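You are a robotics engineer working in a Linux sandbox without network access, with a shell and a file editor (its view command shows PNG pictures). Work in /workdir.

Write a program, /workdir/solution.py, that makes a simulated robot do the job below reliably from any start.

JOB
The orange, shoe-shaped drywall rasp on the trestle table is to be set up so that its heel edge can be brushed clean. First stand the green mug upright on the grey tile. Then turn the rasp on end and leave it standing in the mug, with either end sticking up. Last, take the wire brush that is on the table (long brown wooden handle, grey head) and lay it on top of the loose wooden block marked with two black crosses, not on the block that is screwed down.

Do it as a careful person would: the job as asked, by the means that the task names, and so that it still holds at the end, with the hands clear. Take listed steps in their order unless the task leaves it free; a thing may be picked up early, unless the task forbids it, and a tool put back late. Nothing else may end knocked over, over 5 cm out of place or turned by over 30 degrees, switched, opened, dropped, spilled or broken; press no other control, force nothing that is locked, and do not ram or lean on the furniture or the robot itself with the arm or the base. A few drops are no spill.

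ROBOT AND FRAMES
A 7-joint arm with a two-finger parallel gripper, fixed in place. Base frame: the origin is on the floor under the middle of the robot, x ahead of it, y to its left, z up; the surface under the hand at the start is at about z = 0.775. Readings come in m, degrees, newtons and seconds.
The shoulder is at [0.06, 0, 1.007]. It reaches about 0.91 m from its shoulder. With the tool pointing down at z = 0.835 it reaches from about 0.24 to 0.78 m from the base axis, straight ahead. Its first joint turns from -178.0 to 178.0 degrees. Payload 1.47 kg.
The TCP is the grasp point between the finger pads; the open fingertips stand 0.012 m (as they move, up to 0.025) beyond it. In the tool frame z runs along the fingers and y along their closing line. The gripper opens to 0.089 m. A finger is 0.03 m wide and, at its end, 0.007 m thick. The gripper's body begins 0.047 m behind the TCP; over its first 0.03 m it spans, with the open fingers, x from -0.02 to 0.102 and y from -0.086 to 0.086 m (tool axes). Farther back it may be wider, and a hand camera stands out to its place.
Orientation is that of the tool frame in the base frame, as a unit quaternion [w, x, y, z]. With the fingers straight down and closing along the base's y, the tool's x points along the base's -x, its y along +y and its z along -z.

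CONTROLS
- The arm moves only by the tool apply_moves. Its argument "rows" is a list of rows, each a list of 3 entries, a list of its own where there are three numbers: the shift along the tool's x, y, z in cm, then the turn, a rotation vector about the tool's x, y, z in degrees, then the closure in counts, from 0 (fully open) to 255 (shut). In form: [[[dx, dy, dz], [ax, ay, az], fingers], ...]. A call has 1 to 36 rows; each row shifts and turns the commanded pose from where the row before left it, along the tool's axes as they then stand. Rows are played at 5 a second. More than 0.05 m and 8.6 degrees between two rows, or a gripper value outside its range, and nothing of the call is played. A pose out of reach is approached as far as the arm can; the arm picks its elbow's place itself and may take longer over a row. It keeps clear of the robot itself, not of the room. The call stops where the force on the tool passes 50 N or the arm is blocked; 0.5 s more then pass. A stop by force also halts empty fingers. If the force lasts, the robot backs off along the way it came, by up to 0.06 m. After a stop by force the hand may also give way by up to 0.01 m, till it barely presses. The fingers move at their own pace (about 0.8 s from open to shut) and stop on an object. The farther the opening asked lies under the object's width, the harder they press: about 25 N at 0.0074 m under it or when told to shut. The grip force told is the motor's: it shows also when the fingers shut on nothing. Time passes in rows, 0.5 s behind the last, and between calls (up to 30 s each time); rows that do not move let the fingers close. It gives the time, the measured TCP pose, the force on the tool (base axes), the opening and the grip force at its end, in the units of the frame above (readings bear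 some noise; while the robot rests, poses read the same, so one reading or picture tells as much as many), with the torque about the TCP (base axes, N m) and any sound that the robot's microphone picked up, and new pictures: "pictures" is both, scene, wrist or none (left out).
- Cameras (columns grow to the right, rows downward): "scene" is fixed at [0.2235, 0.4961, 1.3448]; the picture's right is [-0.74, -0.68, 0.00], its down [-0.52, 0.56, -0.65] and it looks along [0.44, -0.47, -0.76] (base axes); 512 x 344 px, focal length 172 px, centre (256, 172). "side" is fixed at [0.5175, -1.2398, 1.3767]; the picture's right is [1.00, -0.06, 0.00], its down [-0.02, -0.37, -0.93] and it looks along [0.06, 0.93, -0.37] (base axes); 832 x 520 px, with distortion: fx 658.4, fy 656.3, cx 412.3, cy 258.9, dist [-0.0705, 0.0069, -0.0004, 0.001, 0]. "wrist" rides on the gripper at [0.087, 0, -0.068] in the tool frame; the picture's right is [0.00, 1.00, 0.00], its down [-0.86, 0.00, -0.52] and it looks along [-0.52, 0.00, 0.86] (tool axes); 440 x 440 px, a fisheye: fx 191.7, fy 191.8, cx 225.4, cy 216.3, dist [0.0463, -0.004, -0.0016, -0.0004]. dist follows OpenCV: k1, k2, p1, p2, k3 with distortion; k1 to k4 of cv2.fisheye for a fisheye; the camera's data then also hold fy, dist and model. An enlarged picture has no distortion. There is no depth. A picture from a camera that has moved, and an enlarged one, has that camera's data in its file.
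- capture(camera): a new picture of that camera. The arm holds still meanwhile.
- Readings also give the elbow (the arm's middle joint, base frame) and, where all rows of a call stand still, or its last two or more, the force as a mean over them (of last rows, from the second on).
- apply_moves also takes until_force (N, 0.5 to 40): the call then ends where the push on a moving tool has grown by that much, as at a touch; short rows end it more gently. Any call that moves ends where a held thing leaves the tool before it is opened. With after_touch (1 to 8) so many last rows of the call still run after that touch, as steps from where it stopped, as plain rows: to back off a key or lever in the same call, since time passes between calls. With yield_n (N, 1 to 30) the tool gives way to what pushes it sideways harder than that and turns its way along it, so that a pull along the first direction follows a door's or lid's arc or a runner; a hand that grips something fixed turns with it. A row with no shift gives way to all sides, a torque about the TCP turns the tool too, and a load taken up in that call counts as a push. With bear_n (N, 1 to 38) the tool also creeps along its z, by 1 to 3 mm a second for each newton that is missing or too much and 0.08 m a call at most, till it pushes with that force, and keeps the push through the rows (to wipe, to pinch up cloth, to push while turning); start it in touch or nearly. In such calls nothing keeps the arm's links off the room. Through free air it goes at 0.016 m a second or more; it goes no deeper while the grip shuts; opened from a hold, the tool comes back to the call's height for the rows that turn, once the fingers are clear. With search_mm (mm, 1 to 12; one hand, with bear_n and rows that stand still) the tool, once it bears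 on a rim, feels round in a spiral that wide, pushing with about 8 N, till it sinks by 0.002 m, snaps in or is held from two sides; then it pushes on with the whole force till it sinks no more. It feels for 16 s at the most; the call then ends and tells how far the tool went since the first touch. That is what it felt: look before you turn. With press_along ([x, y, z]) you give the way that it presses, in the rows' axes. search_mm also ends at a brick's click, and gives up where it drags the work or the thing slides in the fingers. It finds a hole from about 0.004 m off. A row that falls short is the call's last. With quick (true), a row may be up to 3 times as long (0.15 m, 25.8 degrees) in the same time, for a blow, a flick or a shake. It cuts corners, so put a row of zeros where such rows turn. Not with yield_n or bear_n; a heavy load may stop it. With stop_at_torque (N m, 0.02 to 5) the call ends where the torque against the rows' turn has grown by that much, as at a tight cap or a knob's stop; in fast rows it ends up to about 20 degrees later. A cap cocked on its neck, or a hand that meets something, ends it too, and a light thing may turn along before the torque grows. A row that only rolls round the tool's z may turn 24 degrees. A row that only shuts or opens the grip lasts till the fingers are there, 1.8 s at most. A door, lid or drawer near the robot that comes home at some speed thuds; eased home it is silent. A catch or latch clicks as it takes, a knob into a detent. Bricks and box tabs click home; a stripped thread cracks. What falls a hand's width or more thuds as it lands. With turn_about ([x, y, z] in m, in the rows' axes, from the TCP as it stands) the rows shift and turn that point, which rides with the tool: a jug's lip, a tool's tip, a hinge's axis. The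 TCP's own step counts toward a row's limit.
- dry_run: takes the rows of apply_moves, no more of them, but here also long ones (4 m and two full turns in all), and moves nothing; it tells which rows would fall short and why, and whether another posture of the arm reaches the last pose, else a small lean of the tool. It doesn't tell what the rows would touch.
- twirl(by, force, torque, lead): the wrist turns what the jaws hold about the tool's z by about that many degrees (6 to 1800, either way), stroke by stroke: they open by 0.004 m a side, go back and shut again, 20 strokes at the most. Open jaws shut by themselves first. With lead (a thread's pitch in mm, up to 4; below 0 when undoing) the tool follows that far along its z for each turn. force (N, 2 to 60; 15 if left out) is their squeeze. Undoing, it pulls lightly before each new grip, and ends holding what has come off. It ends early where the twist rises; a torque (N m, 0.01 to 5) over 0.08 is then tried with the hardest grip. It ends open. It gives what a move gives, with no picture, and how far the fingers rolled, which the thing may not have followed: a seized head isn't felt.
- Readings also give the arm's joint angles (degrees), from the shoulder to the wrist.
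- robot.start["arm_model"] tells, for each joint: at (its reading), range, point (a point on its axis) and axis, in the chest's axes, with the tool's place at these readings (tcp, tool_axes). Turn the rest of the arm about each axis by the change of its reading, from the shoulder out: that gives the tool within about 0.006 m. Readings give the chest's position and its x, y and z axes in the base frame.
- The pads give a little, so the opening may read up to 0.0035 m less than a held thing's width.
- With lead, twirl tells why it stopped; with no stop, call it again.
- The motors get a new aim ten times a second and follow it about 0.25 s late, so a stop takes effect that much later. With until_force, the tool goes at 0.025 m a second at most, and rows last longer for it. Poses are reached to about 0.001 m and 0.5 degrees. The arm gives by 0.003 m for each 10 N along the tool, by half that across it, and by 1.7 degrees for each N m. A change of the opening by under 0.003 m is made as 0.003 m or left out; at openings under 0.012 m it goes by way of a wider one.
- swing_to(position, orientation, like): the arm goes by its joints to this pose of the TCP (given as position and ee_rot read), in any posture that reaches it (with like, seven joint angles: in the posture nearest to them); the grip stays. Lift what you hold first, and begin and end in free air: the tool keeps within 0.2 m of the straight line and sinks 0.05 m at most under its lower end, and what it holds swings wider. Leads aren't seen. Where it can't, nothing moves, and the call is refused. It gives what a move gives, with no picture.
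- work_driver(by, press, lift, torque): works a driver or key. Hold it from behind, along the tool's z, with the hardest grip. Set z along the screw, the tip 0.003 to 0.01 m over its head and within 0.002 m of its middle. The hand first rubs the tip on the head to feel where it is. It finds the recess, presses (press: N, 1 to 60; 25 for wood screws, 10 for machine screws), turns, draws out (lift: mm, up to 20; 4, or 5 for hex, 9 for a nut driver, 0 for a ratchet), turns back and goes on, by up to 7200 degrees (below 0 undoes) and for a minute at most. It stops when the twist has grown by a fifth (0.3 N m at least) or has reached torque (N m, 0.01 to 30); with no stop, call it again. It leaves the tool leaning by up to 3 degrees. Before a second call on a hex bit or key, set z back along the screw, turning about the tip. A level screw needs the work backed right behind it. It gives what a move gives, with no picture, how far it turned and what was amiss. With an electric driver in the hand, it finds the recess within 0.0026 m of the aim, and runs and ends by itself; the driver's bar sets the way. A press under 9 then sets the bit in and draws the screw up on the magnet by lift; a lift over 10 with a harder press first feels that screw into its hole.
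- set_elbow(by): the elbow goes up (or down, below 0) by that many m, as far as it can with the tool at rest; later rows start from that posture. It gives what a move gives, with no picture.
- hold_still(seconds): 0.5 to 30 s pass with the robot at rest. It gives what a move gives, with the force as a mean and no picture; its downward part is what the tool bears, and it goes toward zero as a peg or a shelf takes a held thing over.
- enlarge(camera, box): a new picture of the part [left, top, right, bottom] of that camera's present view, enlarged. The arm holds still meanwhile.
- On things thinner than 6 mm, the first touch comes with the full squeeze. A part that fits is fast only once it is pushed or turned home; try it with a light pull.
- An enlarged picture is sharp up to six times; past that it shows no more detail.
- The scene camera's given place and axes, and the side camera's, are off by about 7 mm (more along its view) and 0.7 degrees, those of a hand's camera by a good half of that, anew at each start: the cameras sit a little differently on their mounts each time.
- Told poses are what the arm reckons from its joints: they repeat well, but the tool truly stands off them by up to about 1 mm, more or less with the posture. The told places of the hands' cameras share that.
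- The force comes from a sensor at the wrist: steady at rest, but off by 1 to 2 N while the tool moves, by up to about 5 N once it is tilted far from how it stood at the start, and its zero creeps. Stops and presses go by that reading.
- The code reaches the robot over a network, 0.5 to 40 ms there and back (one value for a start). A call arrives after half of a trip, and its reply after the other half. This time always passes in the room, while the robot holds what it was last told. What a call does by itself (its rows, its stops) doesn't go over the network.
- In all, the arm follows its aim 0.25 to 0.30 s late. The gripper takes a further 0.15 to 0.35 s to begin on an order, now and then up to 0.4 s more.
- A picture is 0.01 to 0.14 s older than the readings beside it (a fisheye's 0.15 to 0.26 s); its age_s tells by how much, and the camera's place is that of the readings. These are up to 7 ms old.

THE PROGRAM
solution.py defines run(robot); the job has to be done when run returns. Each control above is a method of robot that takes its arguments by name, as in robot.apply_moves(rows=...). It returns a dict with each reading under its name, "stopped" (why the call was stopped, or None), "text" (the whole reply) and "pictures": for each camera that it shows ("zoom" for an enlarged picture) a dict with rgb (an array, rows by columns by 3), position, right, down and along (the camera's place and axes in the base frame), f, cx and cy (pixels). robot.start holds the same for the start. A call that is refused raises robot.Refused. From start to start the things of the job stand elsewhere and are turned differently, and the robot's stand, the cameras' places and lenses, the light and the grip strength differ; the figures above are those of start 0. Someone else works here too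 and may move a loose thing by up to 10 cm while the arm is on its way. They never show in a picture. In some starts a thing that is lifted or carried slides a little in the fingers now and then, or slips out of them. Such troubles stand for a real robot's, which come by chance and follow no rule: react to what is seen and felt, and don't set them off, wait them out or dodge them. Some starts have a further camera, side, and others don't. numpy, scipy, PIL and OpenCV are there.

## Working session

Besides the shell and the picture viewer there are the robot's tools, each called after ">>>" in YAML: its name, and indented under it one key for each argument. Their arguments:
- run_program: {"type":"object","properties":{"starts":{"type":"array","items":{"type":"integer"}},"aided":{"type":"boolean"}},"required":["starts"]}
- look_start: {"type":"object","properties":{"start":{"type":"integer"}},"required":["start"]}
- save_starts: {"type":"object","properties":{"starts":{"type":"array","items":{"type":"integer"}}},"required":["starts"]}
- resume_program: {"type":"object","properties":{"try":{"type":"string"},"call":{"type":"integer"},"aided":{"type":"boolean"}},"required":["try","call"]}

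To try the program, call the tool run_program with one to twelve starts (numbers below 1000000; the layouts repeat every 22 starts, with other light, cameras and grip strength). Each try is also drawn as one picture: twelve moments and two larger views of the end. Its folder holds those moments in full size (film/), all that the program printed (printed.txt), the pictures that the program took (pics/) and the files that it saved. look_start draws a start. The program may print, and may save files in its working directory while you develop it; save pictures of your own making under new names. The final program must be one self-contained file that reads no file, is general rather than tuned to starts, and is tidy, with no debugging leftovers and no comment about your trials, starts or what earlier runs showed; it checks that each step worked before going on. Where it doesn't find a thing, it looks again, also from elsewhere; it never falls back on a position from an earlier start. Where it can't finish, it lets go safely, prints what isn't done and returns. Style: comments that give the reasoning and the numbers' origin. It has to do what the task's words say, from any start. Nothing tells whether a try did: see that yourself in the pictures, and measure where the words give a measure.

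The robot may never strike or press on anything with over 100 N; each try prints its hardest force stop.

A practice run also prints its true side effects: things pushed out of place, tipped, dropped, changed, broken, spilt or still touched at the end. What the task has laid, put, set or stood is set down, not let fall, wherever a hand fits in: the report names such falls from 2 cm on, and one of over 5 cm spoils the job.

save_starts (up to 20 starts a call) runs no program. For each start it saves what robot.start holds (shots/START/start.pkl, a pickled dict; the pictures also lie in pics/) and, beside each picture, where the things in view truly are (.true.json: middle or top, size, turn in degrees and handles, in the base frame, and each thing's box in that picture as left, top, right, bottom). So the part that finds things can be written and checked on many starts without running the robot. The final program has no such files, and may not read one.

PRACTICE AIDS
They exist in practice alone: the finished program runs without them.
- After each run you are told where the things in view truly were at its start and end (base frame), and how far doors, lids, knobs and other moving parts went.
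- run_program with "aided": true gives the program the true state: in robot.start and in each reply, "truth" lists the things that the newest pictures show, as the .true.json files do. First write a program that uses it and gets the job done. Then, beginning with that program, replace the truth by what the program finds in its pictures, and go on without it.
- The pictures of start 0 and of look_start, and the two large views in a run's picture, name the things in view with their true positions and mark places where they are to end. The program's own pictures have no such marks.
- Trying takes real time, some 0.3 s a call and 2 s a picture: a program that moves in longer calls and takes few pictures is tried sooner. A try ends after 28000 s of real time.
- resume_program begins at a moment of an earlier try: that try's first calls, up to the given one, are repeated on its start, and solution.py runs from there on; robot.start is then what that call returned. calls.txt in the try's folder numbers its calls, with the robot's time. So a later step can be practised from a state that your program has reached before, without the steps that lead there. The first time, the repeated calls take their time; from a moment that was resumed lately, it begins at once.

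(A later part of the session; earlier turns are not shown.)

```bash
cd /workdir && cat src/50_arm.py src/55_eyes.py
```

```text
# ---------------------------------------------------------------------- arm

class Setback(Exception):
    """A step did not go as planned; it is tried afresh from a new look."""


class NoRoom(Setback):
    """No pose will do."""


class Failure(Exception):
    """The job can't go on."""


class Arm:
    """Moves the tool through poses in the base frame."""

    def __init__(self, robot):
        self.robot, self.closure = robot, 0
        self.update(robot.start)

    def update(self, reply):
        w, x, y, z = reply["ee_rot"]
        axes = Rotation.from_quat([x, y, z, w]).as_matrix() * [1, -1, -1]
        heading, roll, pitch = Rotation.from_matrix(axes).as_euler("ZXY", degrees=True)
        self.pose = make_pose(reply["position"], heading, -pitch, roll)
        self.opening, self.reply = reply["width"], reply

    @property
    def tool(self):
        return tool_frame(self.pose)

    def rows(self, poses):
        axes = tool_axes(poses)
        shifts = np.einsum("nij,ni->nj", axes[:-1], np.diff(poses[:, :3], axis=0)) * 100
        turns = Rotation.from_matrix(axes[:-1].swapaxes(1, 2) @ axes[1:]).as_rotvec(degrees=True)
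        return [[shift.tolist(), turn.tolist(), self.closure] for shift, turn in zip(shifts, turns)]

    def move(self, *way, step=0.04, turn=7.0, **guard):
        """Goes through the waypoints; False if the robot stopped short. Two still rows at
        the end let the arm, which lags by 0.3 s, come to rest. Rows run along the tool's
        axes, which are true to 0.5 degrees: a long move may end 7 mm off."""
        poses = between([self.pose, *way], step, turn)
        rows = self.rows(np.vstack([poses, poses[-1], poses[-1]]))
        for first in range(0, len(rows), 36):
            self.update(self.robot.apply_moves(rows=rows[first:first + 36], **guard))
            if self.reply["stopped"]:
                return False
        if np.linalg.norm(self.pose[:3] - way[-1][:3]) > 0.007: note("SHORT", self.pose - way[-1], self.reply, self.reply["text"][-330:-130].replace("\n", "|"))
        return np.linalg.norm(self.pose[:3] - way[-1][:3]) < 0.012

    def can_follow(self, way):
        """Whether the robot's own check finds a way within reach and joint limits."""
        poses = between([self.pose, *way], 0.05, 12.0)
        poses = poses[np.unique(np.linspace(0, len(poses) - 1, 36).round().astype(int))]
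        try:
            reply = self.robot.dry_run(rows=self.rows(poses))
        except self.robot.Refused:
            return False
        note("dry", reply)
        return not reply.get("would fall short")

    def set_opening(self, opening):
        self.closure = int(np.clip(round(255 * (1 - opening / OPEN)), 0, 255))
        self.update(self.robot.apply_moves(rows=[[[0, 0, 0], [0, 0, 0], self.closure]] * 3))

    @property
    def empty(self):
        """Whether the fingers have come to the opening asked, with nothing in their way."""
        return self.opening < OPEN * (1 - self.closure / 255) + 0.003

    @property
    def twisted(self):
        """Whether the first joint has wandered off, as it can when the upper arm passes the vertical."""
        return abs(self.reply["joint angles"][0] - bearing(self.pose)) > 50

    def swing(self, pose):
        """Goes by the joints into the plain posture: elbow up, wrist unrolled."""
        x, y, z, w = Rotation.from_matrix(tool_axes(pose)).as_quat()
        try:
            self.update(self.robot.swing_to(position=pose[:3].tolist(), orientation=[w, x, y, z],
                                            like=[float(bearing(pose)), 0, 0, 110, 0, 40, 0]))
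        except self.robot.Refused:
            note("SHORT swing refused", pose)
            pass        # nothing has moved; rows can still get there


# ------------------------------------------------------------------ looking

def hand_points(opening):
    """Points of the fingers' ends, and of the rest of the hand with the wrist,
    whose last link may stand out 0.12 m to any side."""
    parts = hand_parts(opening)
    wrist = [disc(0.045, -0.15, -0.20, -0.28, corners=12), disc(0.08, -WRIST_BACK), disc(0.12, -WRIST_BACK)]
    return (spread_points(parts[0:2] + parts[3:5], 0.007),
            np.vstack([spread_points([parts[2]] + parts[5:], 0.016), *wrist]))


def placed(points, poses):
    """Points of the tool frame at each of many poses."""
    return poses[:, None, :3] + points @ tool_axes(poses).swapaxes(1, 2)


class Bench:
    """What is known of the table, and the moves and looks that keep it up to date."""

    HIGH, NEAR = 0.38, 0.31     # heights of the camera: for the survey, and for a closer look
    UNMEASURED = 0.16           # height allowed for where the relief is unknown

    def __init__(self, robot):
        self.arm, self.relief = Arm(robot), Relief()
        self.white = white_of(robot.start["pictures"]["wrist"])
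        self.correction = None
        self.leads = {}         # thing: places where it may be
        self.places = {}        # thing: its frame, as last seen
        self.studied = []       # places round which the relief has been measured
        self.rests = {thing: thing.rests[:1] for thing in THINGS}      # the ways in which it may lie
        self.load = None        # the Hold on what is in the fingers

    def solids(self, *but):
        return [frame(solid) for thing, frame in self.places.items() if thing not in but for solid in thing.solids]

    def base_under(self, thing, place):
        """The height at which a thing rests there: on the tile, on the block or on the table."""
        for support in {TILE, BLOCK} & set(self.places) - {thing}:
            extent = support.solids[0].max(0)
            if np.all(np.abs(self.places[support].inverse()(place)[:2]) < extent[:2]):
                return TABLE + extent[2]
        return TABLE

    def route(self, goal, gap=0.025):
        """A way to a pose, as straight and as low as reach and relief allow."""
        way = between([self.arm.pose, goal], 0.025, 6.0)
        points = np.vstack(hand_points(self.arm.opening) + ((self.load.points(),) if self.load else ()))
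        heights = self.relief.with_solids(self.solids(), self.UNMEASURED)
        heights = cv2.dilate(heights, cv2.getStructuringElement(cv2.MORPH_ELLIPSE, (13, 13)))
        ends = way[[0, -1]]
        for _ in range(3):
            # Between its ends the way keeps off the robot's own column and within reach.
            inner = way[1:-1]
            inner[:, :2] *= np.maximum(0.34 / radius(inner), 1)[:, None]
            for _ in range(25 * (len(inner) > 0)):
                inner[spare_reach(inner) < 0.008, :2] *= 0.99
            cloud = placed(points, way)
            needed = way[:, 2] + np.max(TABLE + heights[self.relief.grid.index(cloud)] + gap - cloud[..., 2], axis=1)
            # Each rise starts a step early and falls off by 25 mm a step.
            steps = np.abs(np.subtract.outer(*[np.arange(len(way))] * 2))
            way[:, 2] = np.maximum(way[:, 2], np.max(needed - 0.025 * (steps - 1).clip(0), axis=1))
        return [*way, ends[1]]

    def travel(self, goal):
        """Goes to a pose. If the posture runs into a limit on the way, an empty hand takes the plain one and goes on."""
        way = self.route(goal)
        if self.load: note("carry", self.load.thing, placed(self.load.points(), np.array(way))[..., 2].min(1)[::2] - TABLE)
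        arrived = self.arm.move(*way, step=0.03 if self.load else 0.045)
        self.check_load()
        if not (arrived or self.load or self.arm.reply["stopped"]):
            self.swing_over(goal)
            arrived = self.arm.move(*self.route(goal), step=0.045)
        if not arrived:
            raise Setback(f"the arm stopped on its way: {self.arm.reply['stopped'] or 'out of reach'}")

    def swing_over(self, place, turn=0.0):
        """Swings the empty hand to high over a place. A swing may sink by 5 cm, so the hand rises first."""
        if self.arm.pose[2] < self.eye_pose(place, self.HIGH)[2] - 0.03:
            self.arm.move(*self.route(self.eye_pose(self.arm.tool(CAMERA), self.HIGH)))
        self.arm.swing(self.eye_pose(place, self.HIGH, turn))

    def check_load(self):
        if self.load and self.arm.empty:
            thing, place = self.load.thing, self.arm.tool(self.load.frame.p)
            self.leads[thing], self.rests[thing], self.load = [place], thing.rests, None
            raise Setback(f"the {thing.name} slipped out of the fingers")

    def look(self):
        """A new view. It tells how a load sits in the fingers; what the load hides is left out."""
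        picture = self.arm.robot.capture(camera="wrist")["pictures"]["wrist"]
        view = View(picture, self.arm.tool, self.arm.opening, self.white, self.correction)
        if self.load:
            self.load.refit(view)
            note("hold", self.load)
            view.hide([(view.tool * self.load.frame)(solid) for solid in self.load.thing.solids], 6)
        return view

    @staticmethod
    def eye_pose(spot, height, turn=0.0):
        """The pose that has the camera at a height over a spot, leaning no more than
        reach needs: the less the lean, the less the fingers hide."""
        eye = towards(bearing(spot)) * np.clip(radius(spot), 0.42, 0.84) + (TABLE + height) * UP
        poses = np.array([make_pose(eye, bearing(eye) + turn, lean, point=CAMERA) for lean in range(14, 46, 2)])
        return poses[np.argmax(spare_reach(poses) > 0.02)]

    def look_from(self, spot, height, turn=0.0):
        if height == self.HIGH and not self.load:
            self.swing_over(spot, turn)
        self.travel(self.eye_pose(spot, height, turn))
        return self.look()

    def survey(self):
        """Looks over the half circle ahead, and farther out wherever there is
        table, and notes where each thing may be."""
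        angles = np.linspace(90, -90, 9) * (1 if bearing(self.arm.pose) > 0 else -1)
        views = [self.look_from(0.47 * towards(angle), self.HIGH, 20 * (-1) ** n) for n, angle in enumerate(angles)]
        for angle in np.linspace(angles[-1], angles[0], 11):
            strip = np.linspace(0.6, 0.9, 30)[:, None] * towards(angle) + TABLE * UP
            view = min(views[:len(angles)], key=lambda v: radius(v.told.p - strip[0]))
            if share(view, strip, is_table) > 0.2:
                views.append(self.look_from(0.79 * towards(angle), self.HIGH))
        if self.correction is None:
            self.correction = camera_correction(views)
            for view in views:
                view.camera = view.told * self.correction
        for thing in THINGS:
            if thing in self.places:
                continue
            sightings = [s for view in views for s in self.sightings(thing, view, view.camera.p, 0.28)]
            spots, ratings = np.array([s[0].p for s in sightings]), np.array([s[1] for s in sightings])
            # What lies on the table shows at the same spot in every view; the floor's clutter doesn't.
            apart = radius(spots[:, None] - spots)
            weights = (apart < 0.02) @ ratings ** 3 + 0.01 * ratings
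            self.leads[thing] = []
            while len(self.leads[thing]) < 3 and weights.max() > 0.05:
                best = weights.argmax()
                self.leads[thing].append(spots[best])
                weights[apart[best] < 0.08] = 0

    def sightings(self, thing, view, place, within):
        """Frames near a place in which a view may show a thing, each with its rating (0 to 1)."""
        return [thing.rate(thing.lying(guess, self.base_under(thing, guess.p)), view)
                for rest in self.rests[thing] for guess in thing.guesses(view, place, within, rest)]

    def settle_on(self, thing, frame):
        self.places[thing], self.leads[thing] = frame, [frame.p]
        self.relief.forget(frame(solid) for solid in thing.solids)
        return frame

    def spot(self, thing, view, near, within=0.14):
        """Finds a thing near a place in one view and notes it; None if it isn't to be seen."""
        last, sightings = self.places.get(thing), self.sightings(thing, view, near, within)
        if last:
            # Where it is still there, the last frame has the better of a new guess: it may hold a slope.
            sightings = [s for s in sightings if thing.apart(last, s[0]) > 0.01] + [thing.rate(last, view)]
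        frame, rating = max(sightings, key=lambda sighting: sighting[1], default=(None, 0))
        note("spot", thing, frame, rating)
        if rating < thing.found:
            # From close by, gloss, shade and the hand can spoil a thing's looks. Where it was
            # seen last, its outline is proof enough: what has moved off leaves under 0.4.
            frame, support = thing.settle(last, view, 0.004) if last else (None, 0)
            if last: note("spot", thing, frame, support, "outline")
            if support < 0.55:
                return None
        return self.settle_on(thing, frame)

    def find(self, thing):
        """Looks at a thing from above. If it isn't where it was, looks round
        that place and then over the whole table again."""
        for attempt in range(3):
            if attempt:
                self.places.pop(thing, None)
                self.rests[thing] = thing.rests
                self.survey()
            for lead in self.leads[thing]:
                out, left = towards(bearing(lead)), towards(bearing(lead) + 90)
                for shift in (-0.03 * out, 0.09 * left - 0.08 * out, -0.09 * left - 0.08 * out):
                    frame = self.spot(thing, self.look_from(lead + shift, self.NEAR), lead, 0.2)
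                    if frame:
                        return frame
        raise Failure(f"the {thing.name} is nowhere to be seen")

    def measure(self, place):
        """Measures the relief round a place, from the corners of an 8 cm square. Returns the views."""
        out, left = towards(bearing(place)), towards(bearing(place) + 90)
        middle = out * np.clip(radius(place) - 0.05, 0.46, 0.80)
        views = [self.look_from(middle + 0.04 * (a * out + b * left), self.NEAR)
                 for a, b in ((1, 1), (-1, 1), (-1, -1), (1, -1))]
        self.relief.measure(views, place)
        self.relief.forget(self.solids())
        self.studied.append(place)
        return views

    def scout(self, first, second):
        """Measures the relief between two things, so that a load can be carried low."""
        for place in np.linspace(self.places[first].p, self.places[second].p, 7)[[3, 2, 4]]:
            if radius(np.array(self.studied) - place).min() > 0.15:
                self.measure(place)

    def study(self, thing):
        """Finds a thing and measures the relief round it and, after a fall, how it lies."""
        place, fallen = self.find(thing).p, len(self.rests[thing]) > 1
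        if fallen or all(radius(place - old) > 0.05 for old in self.studied):
            views = self.measure(place)
            sightings = self.sightings(thing, views[-1], place, 0.08) if fallen else []
            ways = [thing.prop_up(frame, views) for frame, rating in sightings if rating > 0.3]
            if ways:
                frame = self.settle_on(thing, max(ways, key=lambda way: way[1])[0])
                self.rests[thing] = [thing.rest_of(frame)]
                note("spot", thing, frame, "propped")
            elif not self.spot(thing, views[-1], place):
                self.find(thing)
        return self.places[thing]
```

```bash
cd /workdir && cat src/60_job.py
```

```text
# ----------------------------------------------------------------- handling

TIGHT = 1.0     # taken off the merit of a pose at which a touch is to be feared


def pose_of(frame, near):
    """The pose of a tool frame, with the heading on the same turn as a nearby pose's."""
    heading, roll, pitch = Rotation.from_matrix(frame.R * [1, -1, -1]).as_euler("ZXY", degrees=True)
    return np.array([*frame.p, near[3] + wrap(heading - near[3]), -pitch, roll])


def poses_for(frames, held):
    """The poses of the tool that bring a held thing into each of the frames."""
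    tools = [frame * held.inverse() for frame in frames]
    return np.array([pose_of(tool, [0, 0, 0, bearing(tool.p)]) for tool in tools])


def off_radial(poses):
    return np.abs(poses[:, 3] - bearing(poses))


def ease(poses, room, opening, load=None):
    """The merit of each pose: the room that it leaves to the neighbours and to the
    edge of reach (also 6 cm higher up). More than 15 mm and 30 mm counts no further."""
    fingers, rest = hand_points(opening)
    gap = np.minimum(room(placed(fingers, poses)).min(1), room(placed(rest, poses)).min(1) - 0.006)
    if load is not None:
        gap = np.minimum(gap, room(placed(load, poses)).min(1) - 0.003)
    reach = np.minimum(spare_reach(poses), spare_reach(shifted(poses, 0.06 * UP)))
    merits = np.minimum(gap, 0.015) + 0.3 * np.minimum(reach, 0.03) - TIGHT * (gap < 0.001)
    return np.where(reach > 0.003, merits, -np.inf)


def grasp_across(thing, frame, along, way, lean, lift):
    """The pose that has the pads on a lying thing at a place along it, heading up (way 1) or down
    (-1) its length, with their lowest corner a lift over its underside; and the width there."""
    level = Frame.level(*frame.p, frame.yaw)
    cloud = level.inverse()(frame(thing.cloud))
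    part = cloud[np.abs(cloud[:, 0] - along) < 0.016]
    low, high = part.min(0), part.max(0)
    place = level([along, (low[1] + high[1]) / 2, low[2] + lift])
    pose = make_pose(place, frame.yaw + 90 - 90 * way, lean, point=PAD)
    pose[2] += place[2] - tool_frame(pose)([-0.015, 0, fingertip(high[1] - low[1])])[2]
    return pose, high[1] - low[1]


class Hold:
    """A thing in the fingers: its frame in the tool's, the opening on it, and the pose that took it."""

    def __init__(self, thing, frame, width, taken_at):
        self.thing, self.frame, self.width, self.taken_at = thing, frame, width, taken_at

    def points(self):
        return self.frame(self.thing.cloud)

    def centre(self):
        """Closing squares a thing to the pads, unless it is round, and centres it between them."""
        if self.thing is MUG:
            self.frame.p[1] = 0
            return
        across = self.frame.R[:, np.abs(self.frame.R[1]).argmax()]
        square = Rotation.align_vectors([[0, np.sign(across[1]), 0]], [across])[0]
        self.frame = Frame([0, 0, 0], square.as_matrix()) * self.frame
        points = self.points()
        gripped = points[np.abs((points - PAD) @ self.frame.R[:, 0]) < 0.016, 1]
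        self.frame.p[1] -= (gripped.min() + gripped.max()) / 2

    def refit(self, view):
        """Follows the rasp as it sags about the pads or slides along, to about 2 mm at its tip.
        For the other things a few millimetres don't matter."""
        if self.thing is RASP:
            frame, across = view.tool * self.frame, view.tool.R[:, 1]
            freedom = np.array([0.15 * np.r_[np.cross(across, frame.p - view.tool(PAD)), across],
                                np.r_[0.015 * frame.R[:, 0], 0, 0, 0], np.r_[0.002 * across, 0, 0, 0]])
            frame, support = fit_outline(RASP.parts_seen(frame, view.camera.p), frame, [view], freedom, 5)
            note("refit", support, np.round(((view.tool.inverse() * frame)([np.sign(self.frame.R[0,0])*0.07,0,0.015])-self.frame([np.sign(self.frame.R[0,0])*0.07,0,0.015]))@self.frame.R*1000,1))
            if support > 0.7:
                self.frame = view.tool.inverse() * frame


class Handler(Bench):
    """Picks things up and sets them down."""

    def __init__(self, robot):
        super().__init__(robot)
        self.balked = []        # poses on the way down to which the hand touched something

    def choose(self, poses, merits, hover, least=-3 * TIGHT):
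        """The index of the best pose that the arm can get to from above."""
        for pose in self.balked:
            gaps = np.abs(poses - pose)
            merits = merits - TIGHT * ((gaps[:, :3].sum(1) < 0.015) & (gaps[:, 3:].sum(1) < 12))
        for _ in range(20):
            best = merits.argmax()
            if merits[best] < least:
                break
            note("choose", poses[best], merits[best])
            if self.arm.can_follow(self.route(shifted(poses[best], hover * UP)) + [poses[best]]):
                return best
            merits = np.where(np.abs(poses[:, 3:] - poses[best, 3:]).sum(1) < 1, -np.inf, merits)
        raise NoRoom("no pose with room for the hand is within reach")

    def rise(self, height):
        self.arm.move(shifted(self.arm.pose, height * UP), step=0.015)

    def pick(self, thing, grasp, width, opening):
        """Takes a thing, looking again 6 cm above it and once more before the fingers close."""
        self.arm.set_opening(opening)
        self.travel(shifted(grasp, 0.06 * UP))
        before = self.places[thing]
        frame = self.spot(thing, self.look(), before.p, 0.05)
        if not frame or thing.apart(before, frame) > 0.02:
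            raise Setback(f"the {thing.name} is no longer where it was")
        grasp = pose_of(Frame.level(*frame.p, thing.turn(before, frame)) * Frame(-before.p) * tool_frame(grasp), grasp)
        try:
            if not self.arm.move(shifted(grasp, 0.06 * UP), grasp, step=0.005, until_force=3):
                self.balked.append(grasp)
                raise Setback(f"a finger touched something beside the {thing.name}")
            close_by = self.spot(thing, self.look(), frame.p, 0.03)
            if not close_by or thing.apart(frame, close_by) > 0.015:
                raise Setback(f"the {thing.name} is not between the fingers")
            held = self.arm.tool.inverse() * frame
            self.arm.set_opening(width - 0.014)     # well over 7.4 mm under the width: the full 25 N
            note("grip", width, self.arm.reply)
            if abs(self.arm.opening - width) > 0.007:
                self.balked.append(grasp)
                raise Setback(f"the fingers closed to {self.arm.opening:.3f} m on the {thing.name}")
        except Setback:
            self.arm.set_opening(opening)
            self.rise(0.06)
            raise
        self.load = Hold(thing, held, self.arm.opening, grasp)
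        self.load.centre()
        del self.places[thing]
        self.rise(0.035)
        self.check_load()
        if self.arm.opening < self.load.width - 0.0025:     # a firm hold keeps within 1 mm
            self.rests[thing] = thing.rests
            raise Setback(f"the {thing.name} hangs by a corner")

    def deliver(self, target, plan, hover, opening):
        """Brings the load over the pose that a plan gives for the target, sees that
        the target is still there and how the load now sits, and sets it down."""
        vouched = False
        for _ in range(5):
            aimed_at, held = self.places[target], self.load.frame
            pose = plan(aimed_at)
            self.travel(shifted(pose, hover * UP))
            frame = self.spot(target, self.look(), aimed_at.p)
            if target.apart(aimed_at, frame) < 0.012 if frame else vouched:
                if self.set_down(pose_of(tool_frame(pose) * held * self.load.frame.inverse(), pose), opening):
                    return
                self.balked.append(pose)
            else:
                # It has moved, or it is out of sight from here: a look from above tells which.
                vouched = target.apart(aimed_at, self.study(target)) < 0.012
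        raise Setback(f"the {self.load.thing.name} could not be set down at the {target.name}")

    def set_down(self, pose, opening):
        """Lowers the load till it bears. If that is at about the height of
        the pose, lets go; if not, rises again and returns False."""
        over = np.r_[pose[:2], self.arm.pose[2], pose[3:]]
        touched = not (self.arm.move(over, shifted(pose, 0.008 * UP), step=0.005, until_force=3)
                       and self.arm.move(shifted(pose, -0.020 * UP), step=0.002, until_force=3))
        self.check_load()
        note("touch", touched, self.arm.pose - pose, self.arm.reply)
        if touched and self.arm.pose[2] - pose[2] < 0.02:
            self.release(opening)
            return True
        note("PRINT no bearing")
        self.arm.move(over, step=0.015)
        return False

    def release(self, opening):
        thing, frame = self.load.thing, self.arm.tool * self.load.frame
        self.places[thing] = thing.lying(frame, self.base_under(thing, frame.p))
        self.leads[thing], self.load = [frame.p], None
        self.arm.set_opening(min(opening, OPEN))
        self.arm.move(shifted(self.arm.pose, 0.06 * unit(UP - self.arm.tool.R[:, 2])), step=0.015)

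    def put_back(self):
        """Sets a load down where it was taken."""
        if self.load:
            self.travel(shifted(self.load.taken_at, 0.04 * UP))
            self.arm.move(shifted(self.load.taken_at, -0.010 * UP), step=0.003, until_force=3)
            self.check_load()
            self.release(self.load.width + 0.014)


# ---------------------------------------------------------------------- job

class Job(Handler):
    """The three steps, each with the test of whether it is done."""

    def known(self, thing):
        return self.places.get(thing) or self.study(thing)

    def inset(self, thing, support, point=(0, 0, 0)):
        """How far within the edges of a support a point of a thing was last seen."""
        if thing not in self.places or support not in self.places:
            return -np.inf
        local = self.places[support].inverse()(self.places[thing](point))
        return np.min(support.solids[0].max(0)[:2] - np.abs(local[:2]))

    # -- the mug

    def mug_stands(self):
        return self.inset(MUG, TILE) > MUG_RADIUS

    def stand_mug(self):
        self.known(RASP)
        self.known(TILE)
        mug = self.study(MUG)
        if self.mug_stands():
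            return
        self.scout(MUG, TILE)
        # Across the top 35 mm of the body, clear of the handle; the lean keeps the camera over the rim.
        grasps = np.array([make_pose(mug.p + (MUG_HEIGHT - 0.020) * UP, bearing(mug.p) + turn, 15)
                           for turn in range(-80, 81, 10)])
        room = Room(self.relief, self.solids(MUG) + [mug(MUG.solids[1])], mug.p)
        merits = ease(grasps, room, OPEN) - 3e-5 * off_radial(grasps)
        self.pick(MUG, grasps[self.choose(grasps, merits, 0.06)], 2 * MUG_RADIUS, OPEN)
        self.deliver(TILE, self.plan_mug, 0.04, OPEN)
        self.find(MUG)

    def plan_mug(self, tile):
        """On the tile's middle; a little aside, with the handle away, where the rasp lies close."""
        away = tile.p - self.known(RASP).p
        spot = tile.p + TILE_HEIGHT * UP + unit(away) * np.clip(0.22 - radius(away), 0, 0.015)
        stands = [Frame.level(*spot, yaw) for yaw in range(0, 360, 10)]
        poses = poses_for(stands, self.load.frame)
        merits = ease(poses, Room(self.relief, self.solids(TILE), spot), OPEN, self.load.points())
        merits += 0.002 * np.array([stand.R[:, 0] @ unit(away) for stand in stands]) - 5e-5 * off_radial(poses)
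        return poses[self.choose(poses, merits, 0.04)]

    # -- the rasp

    def rasp_stands(self):
        return STOOD_RASP in self.places

    def stand_rasp(self):
        self.study(RASP)
        self.scout(RASP, MUG)
        try:
            # 53 mm of the rasp stay above the rim: the pads, 30 mm wide, have to fit on these.
            self.pick_rasp((0.046, 0.042, 0.051), -TIGHT / 2)
        except NoRoom:
            self.shift_rasp()
            return
        self.deliver(MUG, self.plan_rasp, MUG_HEIGHT - MUG_FLOOR + 0.025, 0.07)
        del self.places[RASP]
        self.places[STOOD_RASP] = self.places[MUG]
        self.inspect_mug()

    def pick_rasp(self, setbacks, least):
        """Takes the rasp at one of these distances behind its middle, the first being the best.
        The pads stay 4 mm above the sole: it is wider than the hump, and they would swivel on its edge."""
        rasp = self.places[RASP]
        options = lattice((1, -1), setbacks, range(15, 50, 5), (0.012, 0.022))
        grasps, widths = map(np.array, zip(*[grasp_across(RASP, rasp, -way * back, way, lean, 0.008)
                                             for way, back, lean, _ in options]))
        _, back, lean, slack = options.T
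        room, merits = Room(self.relief, self.solids(RASP), rasp.p), np.zeros(len(options))
        for spare in set(slack):
            merits[slack == spare] = ease(grasps[slack == spare], room, widths.max() + spare) + 0.1 * spare
        merits -= 1e-4 * np.abs(lean - 32) + 0.1 * np.abs(back - setbacks[0]) + 2e-5 * off_radial(grasps)
        best = self.choose(grasps, merits, 0.06, least)
        self.pick(RASP, grasps[best], widths[best], widths[best] + slack[best])

    def shift_rasp(self):
        """Where the fingers can't get at an end, moves the rasp to the nearest open stretch of table."""
        rasp = self.places[RASP]
        self.pick_rasp((0, -0.03, -0.015, 0.015, 0.03), -3 * TIGHT)
        shifts = lattice(*[np.arange(-0.16, 0.161, 0.02)] * 2, (-20, 20, 160, 200))
        spots = rasp.p[:2] + shifts[:, :2]
        beds = [RASP.lying(Frame.level(*spot, 0, bearing(spot) + turn - rasp.yaw) * Frame([0, 0, 0], rasp.R), TABLE)
                for spot, turn in zip(spots, shifts[:, 2])]
        poses = poses_for(beds, self.load.frame)
        # The berth leaves room for the open fingers beside both ends.
        berth = lattice(np.linspace(-0.08, 0.08, 17), np.linspace(-0.04, 0.04, 9), [0])
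        berths = np.array([Frame.level(*bed.p[:2], TABLE, bed.yaw)(berth) for bed in beds])
        free = self.relief.known[self.relief.grid.index(berths)].all(1) & (self.relief.past_edge(berths).max(1) < -0.02)
        poses, berths, shifts = (array[free & (off_radial(poses) < 90)] for array in (poses, berths, shifts))
        if not len(poses):
            raise NoRoom("no open stretch of table for the rasp")
        room = Room(self.relief, self.solids(), rasp.p)
        merits = ease(poses, room, 0.07, self.load.points()) + room(berths).min(1).clip(max=0.01) - 0.03 * radius(shifts)
        pose = poses[self.choose(poses, merits, 0.03)]
        self.travel(shifted(pose, 0.03 * UP))
        self.set_down(pose, 0.065)

    def plan_rasp(self, mug):
        """On end on the mug's floor, with the end that is away from the fingers down. The hand
        then lies nearly level; it comes from the side, where reach is least of a strain."""
        down = np.sign(self.load.frame.R[0, 0])
        on_end = Frame([0, 0, 0], [[0, 0, down], [0, 1, 0], [-down, 0, 0]]) * Frame([-down * RASP.size, 0, -0.019])
        poses = poses_for([Frame.level(*mug.p + MUG_FLOOR * UP, yaw) * on_end for yaw in range(0, 360, 10)], self.load.frame)
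        room = Room(self.relief, self.solids(MUG) + [mug(MUG.solids[1])], mug.p)
        merits = ease(poses, room, 0.07) - 1e-4 * np.abs(off_radial(poses) - 100)
        merits[spare_reach(shifted(poses, 0.11 * UP)) < 0.01] = -np.inf
        merits -= 2e-5 * np.abs(poses[:, 3] - self.arm.pose[3])
        return poses[self.choose(poses, merits, 0.11)]

    def inspect_mug(self):
        """The rasp is twice as long as the bore is wide: if it shows within the rim, it stands."""
        mug = self.find(MUG)
        mouth = mug(np.vstack([disc(r, MUG_HEIGHT) for r in (0.008, 0.016, 0.024, 0.032)]))
        view = self.look_from(mug.p, 0.34)
        self.spot(TILE, view, self.places[TILE].p)
        orange = share(view, mouth, is_orange)
        note("orange", orange)
        if orange < 0.06:
            del self.places[STOOD_RASP]
            self.rests[RASP] = RASP.rests
            raise Setback("the rasp does not show in the mug")
        self.places[STOOD_RASP] = mug

    # -- the brush

    def brush_lies(self):
        return self.inset(BRUSH, BLOCK, (BRUSH_BALANCE, 0, 0)) > 0.008

    def lay_brush(self):
        block = self.study(BLOCK)
        brush = self.study(BRUSH)
        if self.brush_lies():
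            return
        self.scout(BRUSH, BLOCK)
        # Near the balance point, with the pads' corner 3 mm over the table: the handle is only 12 mm thick.
        options = lattice((1, -1), np.arange(-0.045, 0.02, 0.015), (25, 32, 39, 46))
        grasps, widths = map(np.array, zip(*[grasp_across(BRUSH, brush, BRUSH_BALANCE + way * along, way, lean, 0.003)
                                             for way, along, lean in options]))
        merits = ease(grasps, Room(self.relief, self.solids(BRUSH), brush.p), 0.046)
        merits -= 5e-5 * off_radial(grasps) + 0.1 * np.abs(options[:, 1]) + 1e-4 * options[:, 2]
        # The grip has to suit the laying too, at the edge of reach.
        room, beds = Room(self.relief, self.solids(BLOCK), block.p), self.brush_beds(block, brush)
        for n in np.flatnonzero(merits > -np.inf):
            merits[n] += self.brush_layings(*beds, tool_frame(grasps[n]).inverse() * brush, room)[1].max()
        best = self.choose(grasps, merits, 0.06)
        self.pick(BRUSH, grasps[best], widths[best], 0.046)
        self.deliver(BLOCK, self.plan_brush, 0.05, 0.042)
        self.find(BRUSH)

    def brush_beds(self, block, brush):
        """Frames for the brush on the block, the same side up as it is, and their merits: its middle
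        and its balance point well inside the top, its ends short of the wall behind the table."""
        rest = BRUSH.lying(Frame([0, 0, 0], Frame.level(0, 0, 0, -brush.yaw).R @ brush.R), 0)
        options = lattice(np.linspace(-0.048, 0.048, 9), (-0.02, 0, 0.02), range(0, 360, 10))
        beds = [Frame.level(x, y, BLOCK_HEIGHT, yaw) * rest for x, y, yaw in options]
        points = np.array([bed(np.outer([0, BRUSH_BALANCE, -BRUSH.size, BRUSH.size], [1, 0, 0])) for bed in beds])
        insets = np.min([BLOCK_LENGTH / 2, BLOCK_WIDTH / 2] - np.abs(points[:, :2, :2]), axis=(1, 2))
        merits = 0.3 * insets - 0.1 * radius(points[:, 0]) - self.relief.past_edge(block(points[:, 2:])).max(1).clip(0)
        return [block * bed for bed, inset in zip(beds, insets) if inset > 0.018], merits[insets > 0.018]

    def brush_layings(self, beds, merits, held, room):
        poses = poses_for(beds, held)
        near = (spare_reach(poses) > 0) & (off_radial(poses) < 100)
        merits = np.where(near, merits, -np.inf)
        if near.any():
            merits[near] += ease(poses[near], room, 0.042, held(BRUSH.cloud))
        return poses, merits

    def plan_brush(self, block):
        beds = self.brush_beds(block, tool_frame(self.load.taken_at) * self.load.frame)
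        poses, merits = self.brush_layings(*beds, self.load.frame, Room(self.relief, self.solids(BLOCK), block.p))
        return poses[self.choose(poses, merits, 0.05)]

    # -- the whole

    def left_to_do(self):
        steps = [(self.mug_stands, self.stand_mug, "stand the mug on the tile"),
                 (self.rasp_stands, self.stand_rasp, "stand the rasp in the mug"),
                 (self.brush_lies, self.lay_brush, "lay the brush on the marked block")]
        return [(step, words) for done, step, words in steps if not done()]

    def work(self):
        """Does the first step that isn't done, again and again; the last look is at the finished job."""
        for _ in range(14):
            try:
                self.put_back()
                if self.arm.twisted:
                    self.swing_over(0.6 * towards(bearing(self.arm.pose)))
                if not self.leads:
                    self.survey()
                if self.left_to_do():
                    self.left_to_do()[0][0]()
                    continue
                self.inspect_mug()
                if not self.left_to_do():
                    return
            except Setback as setback:
                print(f"Trying again: {setback}.")


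def run(robot):
    job = Job(robot)
    try:
        job.work()
    except (Failure, robot.Refused) as reason:
        print(f"Giving up: {reason}.")
    job.put_back()
    for _, words in job.left_to_do():
        print(f"Not done: {words}.")
```

```bash
cd /workdir && cat src/25_outline.py src/27_calibration.py src/30_stereo.py
```

```text
# ----------------------------------------------------------------- outlines

def edge_profiles(parts, frame, view, span):
    """Across each point of the parts' outlines, from -span to span pixels in
    half-pixel steps: how much the picture looks like that part's edge (0 to 1).

    A part is (corners, contrast). The contrast weighs the step in tints from
    outside to inside, so that a clear edge gives about 1."""
    steps = np.arange(-span - 2, span + 2.1, 0.5)
    eye = view.camera.p
    for corners, contrast in parts:
        corners = frame(corners)
        points, normals = outline(corners, eye, 3 * np.linalg.norm(corners.mean(0) - eye) / view.focal[0])
        if len(points):
            pixel = np.linalg.norm(points - eye, axis=1) / view.focal[0]
            tint, clear = view.sample(points[:, None] + (normals * pixel[:, None])[:, None] * steps[:, None])
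            # The step is taken over 4 pixels, and averaged across and along the edge against the grain.
            shade = ndimage.uniform_filter1d(tint @ contrast, 3, axis=1)
            step = np.tanh(shade[:, :-8] - shade[:, 8:]) * (clear[:, :-8] & clear[:, 8:])
            step = ndimage.uniform_filter1d(step, 5 if len(points) > 12 else 1, axis=0, mode="wrap").clip(0)
            shown = clear[:, len(steps) // 2]
            yield points[shown], (normals / pixel[:, None])[shown], step[shown]


def fit_outline(parts, frame, views, freedom, rounds=3):
    """Moves a frame till its parts' outlines lie on the pictures' edges.

    Each row of freedom is a twist (see Frame.nudged) that may be added or taken
    away; the search narrows threefold each round. Returns the frame and the
    share of the outline that lies on an edge."""
    support = 0.0
    for n in range(rounds):
        twists = lattice(*[np.linspace(-1, 1, 9)] * len(freedom)) @ freedom / 3 ** n
        span = max(24 // 2 ** n, 4)
        found = [row for view in views for row in edge_profiles(parts, frame, view, span)]
        if sum(len(row[0]) for row in found) < 10:
            return frame, 0.0
        points, normals, profiles = (np.concatenate(column) for column in zip(*found))
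        moves = 2 * twists @ np.c_[normals, np.cross(points - frame.p, normals)].T
        # The edges are widened to the search's step, so that none falls between two trials.
        soft = ndimage.gaussian_filter1d(profiles, max(np.abs(moves).mean() / 4, 1.0), axis=1)
        where = np.clip(moves + 2 * span, 0, 4 * span)
        rows = np.broadcast_to(np.arange(len(points), dtype=float), where.shape)
        best = View.pick(soft, np.dstack([where, rows])).mean(1).argmax()
        frame = frame.nudged(twists[best])
        support = float(np.mean(profiles[np.arange(len(points)), np.rint(where[best]).astype(int)] > 0.3))
    return frame, support


# -------------------------------------------------------------- calibration

def local_contrast(shade):
    """Log brightness against its surroundings, as bytes: the same whatever the exposure."""
    return np.clip(128 + 130 * (shade - cv2.GaussianBlur(shade, (0, 0), 12)), 0, 255).astype(np.uint8)


def shared_corners(first, second):
    """Sight lines (camera axes) to corners that two views share, followed in
    the pictures as laid flat on the table."""
    grid, z = Grid.around((first.told.p + second.told.p) / 2, 0.4, 0.002), TABLE + 0.02
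    (a, seen_a), (b, seen_b) = first.sample(grid.points(z)), second.sample(grid.points(z))
    a, b = local_contrast(a[..., 0]), local_contrast(b[..., 0])
    seen = cv2.erode((seen_a & seen_b).astype(np.uint8), np.ones((15, 15)))
    start = cv2.goodFeaturesToTrack(a, 400, 0.03, 6, mask=seen, blockSize=5)
    if start is None:
        return np.zeros((0, 3)), np.zeros((0, 3))
    end, found, _ = cv2.calcOpticalFlowPyrLK(a, b, start, None, winSize=(13, 13), maxLevel=3)
    back, _, _ = cv2.calcOpticalFlowPyrLK(b, a, end, None, winSize=(13, 13), maxLevel=3)
    good = (found[:, 0] > 0) & (np.linalg.norm(back - start, axis=2)[:, 0] < 0.3)
    good &= np.linalg.norm(end - start, axis=2)[:, 0] * grid.cell < 0.025
    return [unit(view.told.inverse()(np.c_[grid.origin + pixels[good, 0, ::-1] * grid.cell, np.full(good.sum(), z)]))
            for view, pixels in ((first, start), (second, end))]


def seen_tcp(views):
    """Where the camera sees the TCP (its own axes), from the open fingertips.
    In the mean of many pictures they stand dark against a plain blur."""
    mean = copy.copy(views[0])
    mean.camera, mean.clear = mean.told, np.ones_like(mean.clear)
    mean.tints = np.exp(np.mean([view.tints for view in views], axis=0))
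    mean.tints /= np.median(mean.tints[..., 0])
    # The tips' outlines as this camera shows them, measured with its place known.
    tips = [(lattice((-0.012, 0.0167), side * np.array(ys), (back, 0.0095)), np.array([-0.7, 0, 0]))
            for side in (-1, 1) for ys, back in (((0.0439, 0.0513), -0.002), ((0.0439, 0.0440), -0.020))]
    axes = np.linalg.svd((mean.tool.p - mean.told.p)[None])[2]
    frame, _ = fit_outline(tips, mean.tool, [mean], np.c_[axes * 0.012, np.zeros((3, 3))], 5)
    return mean.told.inverse()(frame.p)


def camera_correction(views):
    """How the hand camera truly sits against its told place, as a Frame.

    The fingertips fix its place. The rest follows from the two sight lines to
    each corner, which only meet for the right correction."""
    pairs = [(a, b, *shared_corners(a, b)) for a, b in itertools.combinations(views, 2)
             if np.linalg.norm(a.told.p - b.told.p) < 0.3]
    seen, true = seen_tcp(views), views[0].told.inverse()(views[0].tool.p)
    spread = np.repeat([0.004, 0.007], 3)       # the told 4 mm and 0.4 degrees

    def misses(twist):
        correction, gaps = Frame([0, 0, 0]).nudged(twist), [np.zeros(0)]
        for first, second, a, b in pairs:
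            one, two = first.told * correction, second.told * correction
            gaps.append(unit(np.cross(a @ one.R.T, b @ two.R.T)) @ (two.p - one.p))
        # Sight lines miss by about 0.5 mm; wider misses are false matches and count less.
        gaps = np.concatenate(gaps) / 0.0005
        return np.r_[np.sign(gaps) * np.sqrt(np.log1p(gaps ** 2)), twist / spread, (correction(seen) - true) / 0.0001]

    return Frame([0, 0, 0]).nudged(least_squares(misses, np.zeros(6), x_scale=spread).x)


# --------------------------------------------------------------- height map

def sight_heights(view, others, grid, levels):
    """For the sight line from a view to each cell of the table, the height at which it meets something.

    Level by level the other views are compared with this one. The better
    matches count most, as a taller neighbour may hide the point from some."""
    def look(tint):
        slopes = [cv2.Sobel(tint[..., 0], -1, *axis, scale=0.125) for axis in ((1, 0), (0, 1))]
        return np.dstack([tint * np.float32([1, 4, 4]), 6 * slopes[0], 6 * slopes[1]])

    ground, eye = grid.points(TABLE), view.camera.p.astype(np.float32)
    tint, seen = view.sample(ground)
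    own = look(tint)
    costs = np.empty(grid.shape + (len(levels),), np.float32)
    for n, level in enumerate(levels):
        points = ground + (eye - ground) * np.float32(level / (eye[2] - TABLE))
        gaps = []
        for other in others:
            tint, clear = other.sample(points)
            gap = cv2.blur(np.minimum(np.abs(look(tint) - own).sum(-1), 1.5), (3, 3))
            gaps.append(np.where(cv2.erode(np.uint8(clear), np.ones((5, 5))), gap, np.float32(9)))
        best, second = np.sort(gaps, axis=0)[:2]
        costs[..., n] = np.where(best < 9, 0.6 * best + 0.4 * np.where(second < 9, second, best + 0.05), 0.6)
        if level == 0:
            seen &= best < 9
    costs *= seen[..., None]
    # Plain surfaces match at any height: a slight cost on height settles them on the table.
    costs += np.float32(0.02 * (levels != 0) + 0.1 * levels.clip(0))
    return levels[smoothed(costs).argmin(-1)], seen


def smoothed(costs, step=0.15, jump=1.0):
    """Semi-global matching: adds along four directions the cost of changing level."""
    total = np.zeros_like(costs)
    for swap in (False, True):
        for sense in (1, -1):
            lines = (costs.swapaxes(0, 1) if swap else costs)[::sense]
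            sums = (total.swapaxes(0, 1) if swap else total)[::sense]
            run = np.zeros_like(lines[0])
            for line, into in zip(lines, sums):
                run -= run.min(-1, keepdims=True)
                best = np.minimum(run, jump)
                best[:, 1:] = np.minimum(best[:, 1:], run[:, :-1] + step)
                best[:, :-1] = np.minimum(best[:, :-1], run[:, 1:] + step)
                run = line + best
                into += run
    return total


class Relief:
    """Heights above the table, as far as they have been measured."""

    LEVELS = np.arange(0, 0.17, 0.004)
    # Past the table's edge the views meet things down to the floor: these go in even steps of parallax.
    DEPTHS = 0.31 - 1 / np.linspace(1 / (0.31 + TABLE), 1 / 0.32, 20)

    def __init__(self):
        self.grid = Grid((-0.6, -1.3), (1.3, 1.3), 0.0025)
        self.heights = np.zeros(self.grid.shape, np.float32)
        self.ranges = np.full(self.grid.shape, np.inf)  # how far off the middle of its views each cell lay
        self.bare = np.zeros(self.grid.shape, bool)     # where the table top itself shows

    @property
    def known(self):
        return np.isfinite(self.ranges)

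    def measure(self, views, place):
        """Takes in the surroundings of a place from views a few centimetres apart.
        A point is solid where two views meet something, and more than see through it."""
        patch = Grid.around(self.grid.place(self.grid.index(place), 0), 0.24, self.grid.cell)
        met, passed = np.zeros((2,) + patch.shape + self.LEVELS.shape, np.int8)
        for view in views:
            eye = view.camera.p.astype(np.float32)
            ground = Grid.around((eye + place) / 2, 0.32, 0.0028)
            heights, seen = sight_heights(view, [v for v in views if v is not view], ground,
                                          np.r_[self.DEPTHS, self.LEVELS])
            heights = np.pad(np.where(seen, heights, np.nan)[1:-1, 1:-1], 1, constant_values=np.nan)
            for n, level in enumerate(self.LEVELS):
                stretch = (eye[2] - TABLE) / (eye[2] - TABLE - level)
                above = level - heights[ground.index(eye + (patch.points(TABLE + level) - eye) * stretch)]
                met[..., n] += np.abs(above) < 0.005
                passed[..., n] += above > 0.005
        solid = (met >= 2) & (met > passed)
        # The top layer of a solid lies one level over its surface.
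        heights = cv2.medianBlur(np.float32(np.max(solid * (self.LEVELS - 0.004).clip(0), axis=-1)), 3)
        # Close by, a cell with no surface lies hidden behind a taller one, which is in the map.
        ranges = radius(patch.points(0) - place)
        better = solid.any(-1) | (passed[..., 0] >= 2) | (ranges < 0.17)
        better &= ranges < np.maximum(self.ranges[self.grid.index(patch.points(0))], 0.12)
        cells = self.grid.index(patch.points(0)[better])
        self.heights[cells], self.ranges[cells] = heights[better], ranges[better]
        wooden = sum(clear & is_table(*np.moveaxis(tint, -1, 0))
                     for tint, clear in (view.sample(patch.points(TABLE)) for view in views))
        bare = ndimage.binary_opening((met[..., 0] >= 3) & (wooden >= 3), iterations=2)
        self.bare[self.grid.index(patch.points(0)[bare])] = True

    def past_edge(self, points):
        """How far points lie beyond the edge of the table, which is convex."""
        sides = ConvexHull(np.argwhere(self.bare) * self.grid.cell + self.grid.origin).equations
        return np.max(points[..., :2] @ sides[:, :2].T + sides[:, 2], axis=-1)

    def draw(self, heights, corners, height, margin=0):
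        """Sets the cells under a convex part, and a margin (cells) round it."""
        ring = cv2.convexHull(np.int32(self.grid.index(corners)).T[:, ::-1].copy())
        cv2.fillConvexPoly(heights, ring, float(height))
        if margin:
            cv2.polylines(heights, [ring], True, float(height), 2 * margin + 1)

    def forget(self, solids):
        """Takes a known thing out: stereo makes it look up to 7 mm wider."""
        for corners in solids:
            self.draw(self.heights, corners, 0, 3)

    def with_solids(self, solids, unknown):
        heights = np.where(self.known, self.heights, np.float32(unknown))
        for corners in solids:
            layer = np.zeros_like(heights)
            self.draw(layer, corners, corners[:, 2].max() - TABLE)
            heights = np.maximum(heights, layer)
        return heights


class Room:
    """Distance from points near a place to what stands on the table (below 0 inside it), up to 24 mm."""

    STEP = 0.004

    def __init__(self, relief, solids, place):
        self.grid = Grid.around(place, 0.33, relief.grid.cell)
        heights = relief.with_solids(solids, 0)[relief.grid.index(self.grid.points(0))]
        layers = []
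        for level in np.arange(0, 0.2, self.STEP):
            solid = np.uint8(heights > max(level, 0.006))       # lower heights are noise
            away, within = (cv2.distanceTransform(mask, cv2.DIST_L2, 5) for mask in (1 - solid, solid))
            layers.append(np.clip((away - within) * self.grid.cell, -0.024, 0.024))
        flat = np.dstack(layers)
        self.distance = flat.copy()
        for n in range(1, 6):
            slant = np.hypot(flat[..., :-n].clip(0), np.float32(n * self.STEP))
            self.distance[..., n:] = np.minimum(self.distance[..., n:], slant)

    def __call__(self, points):
        level = np.clip(np.rint((points[..., 2] - TABLE) / self.STEP).astype(int), 0, self.distance.shape[2] - 1)
        return self.distance[(*self.grid.index(points), level)]
```

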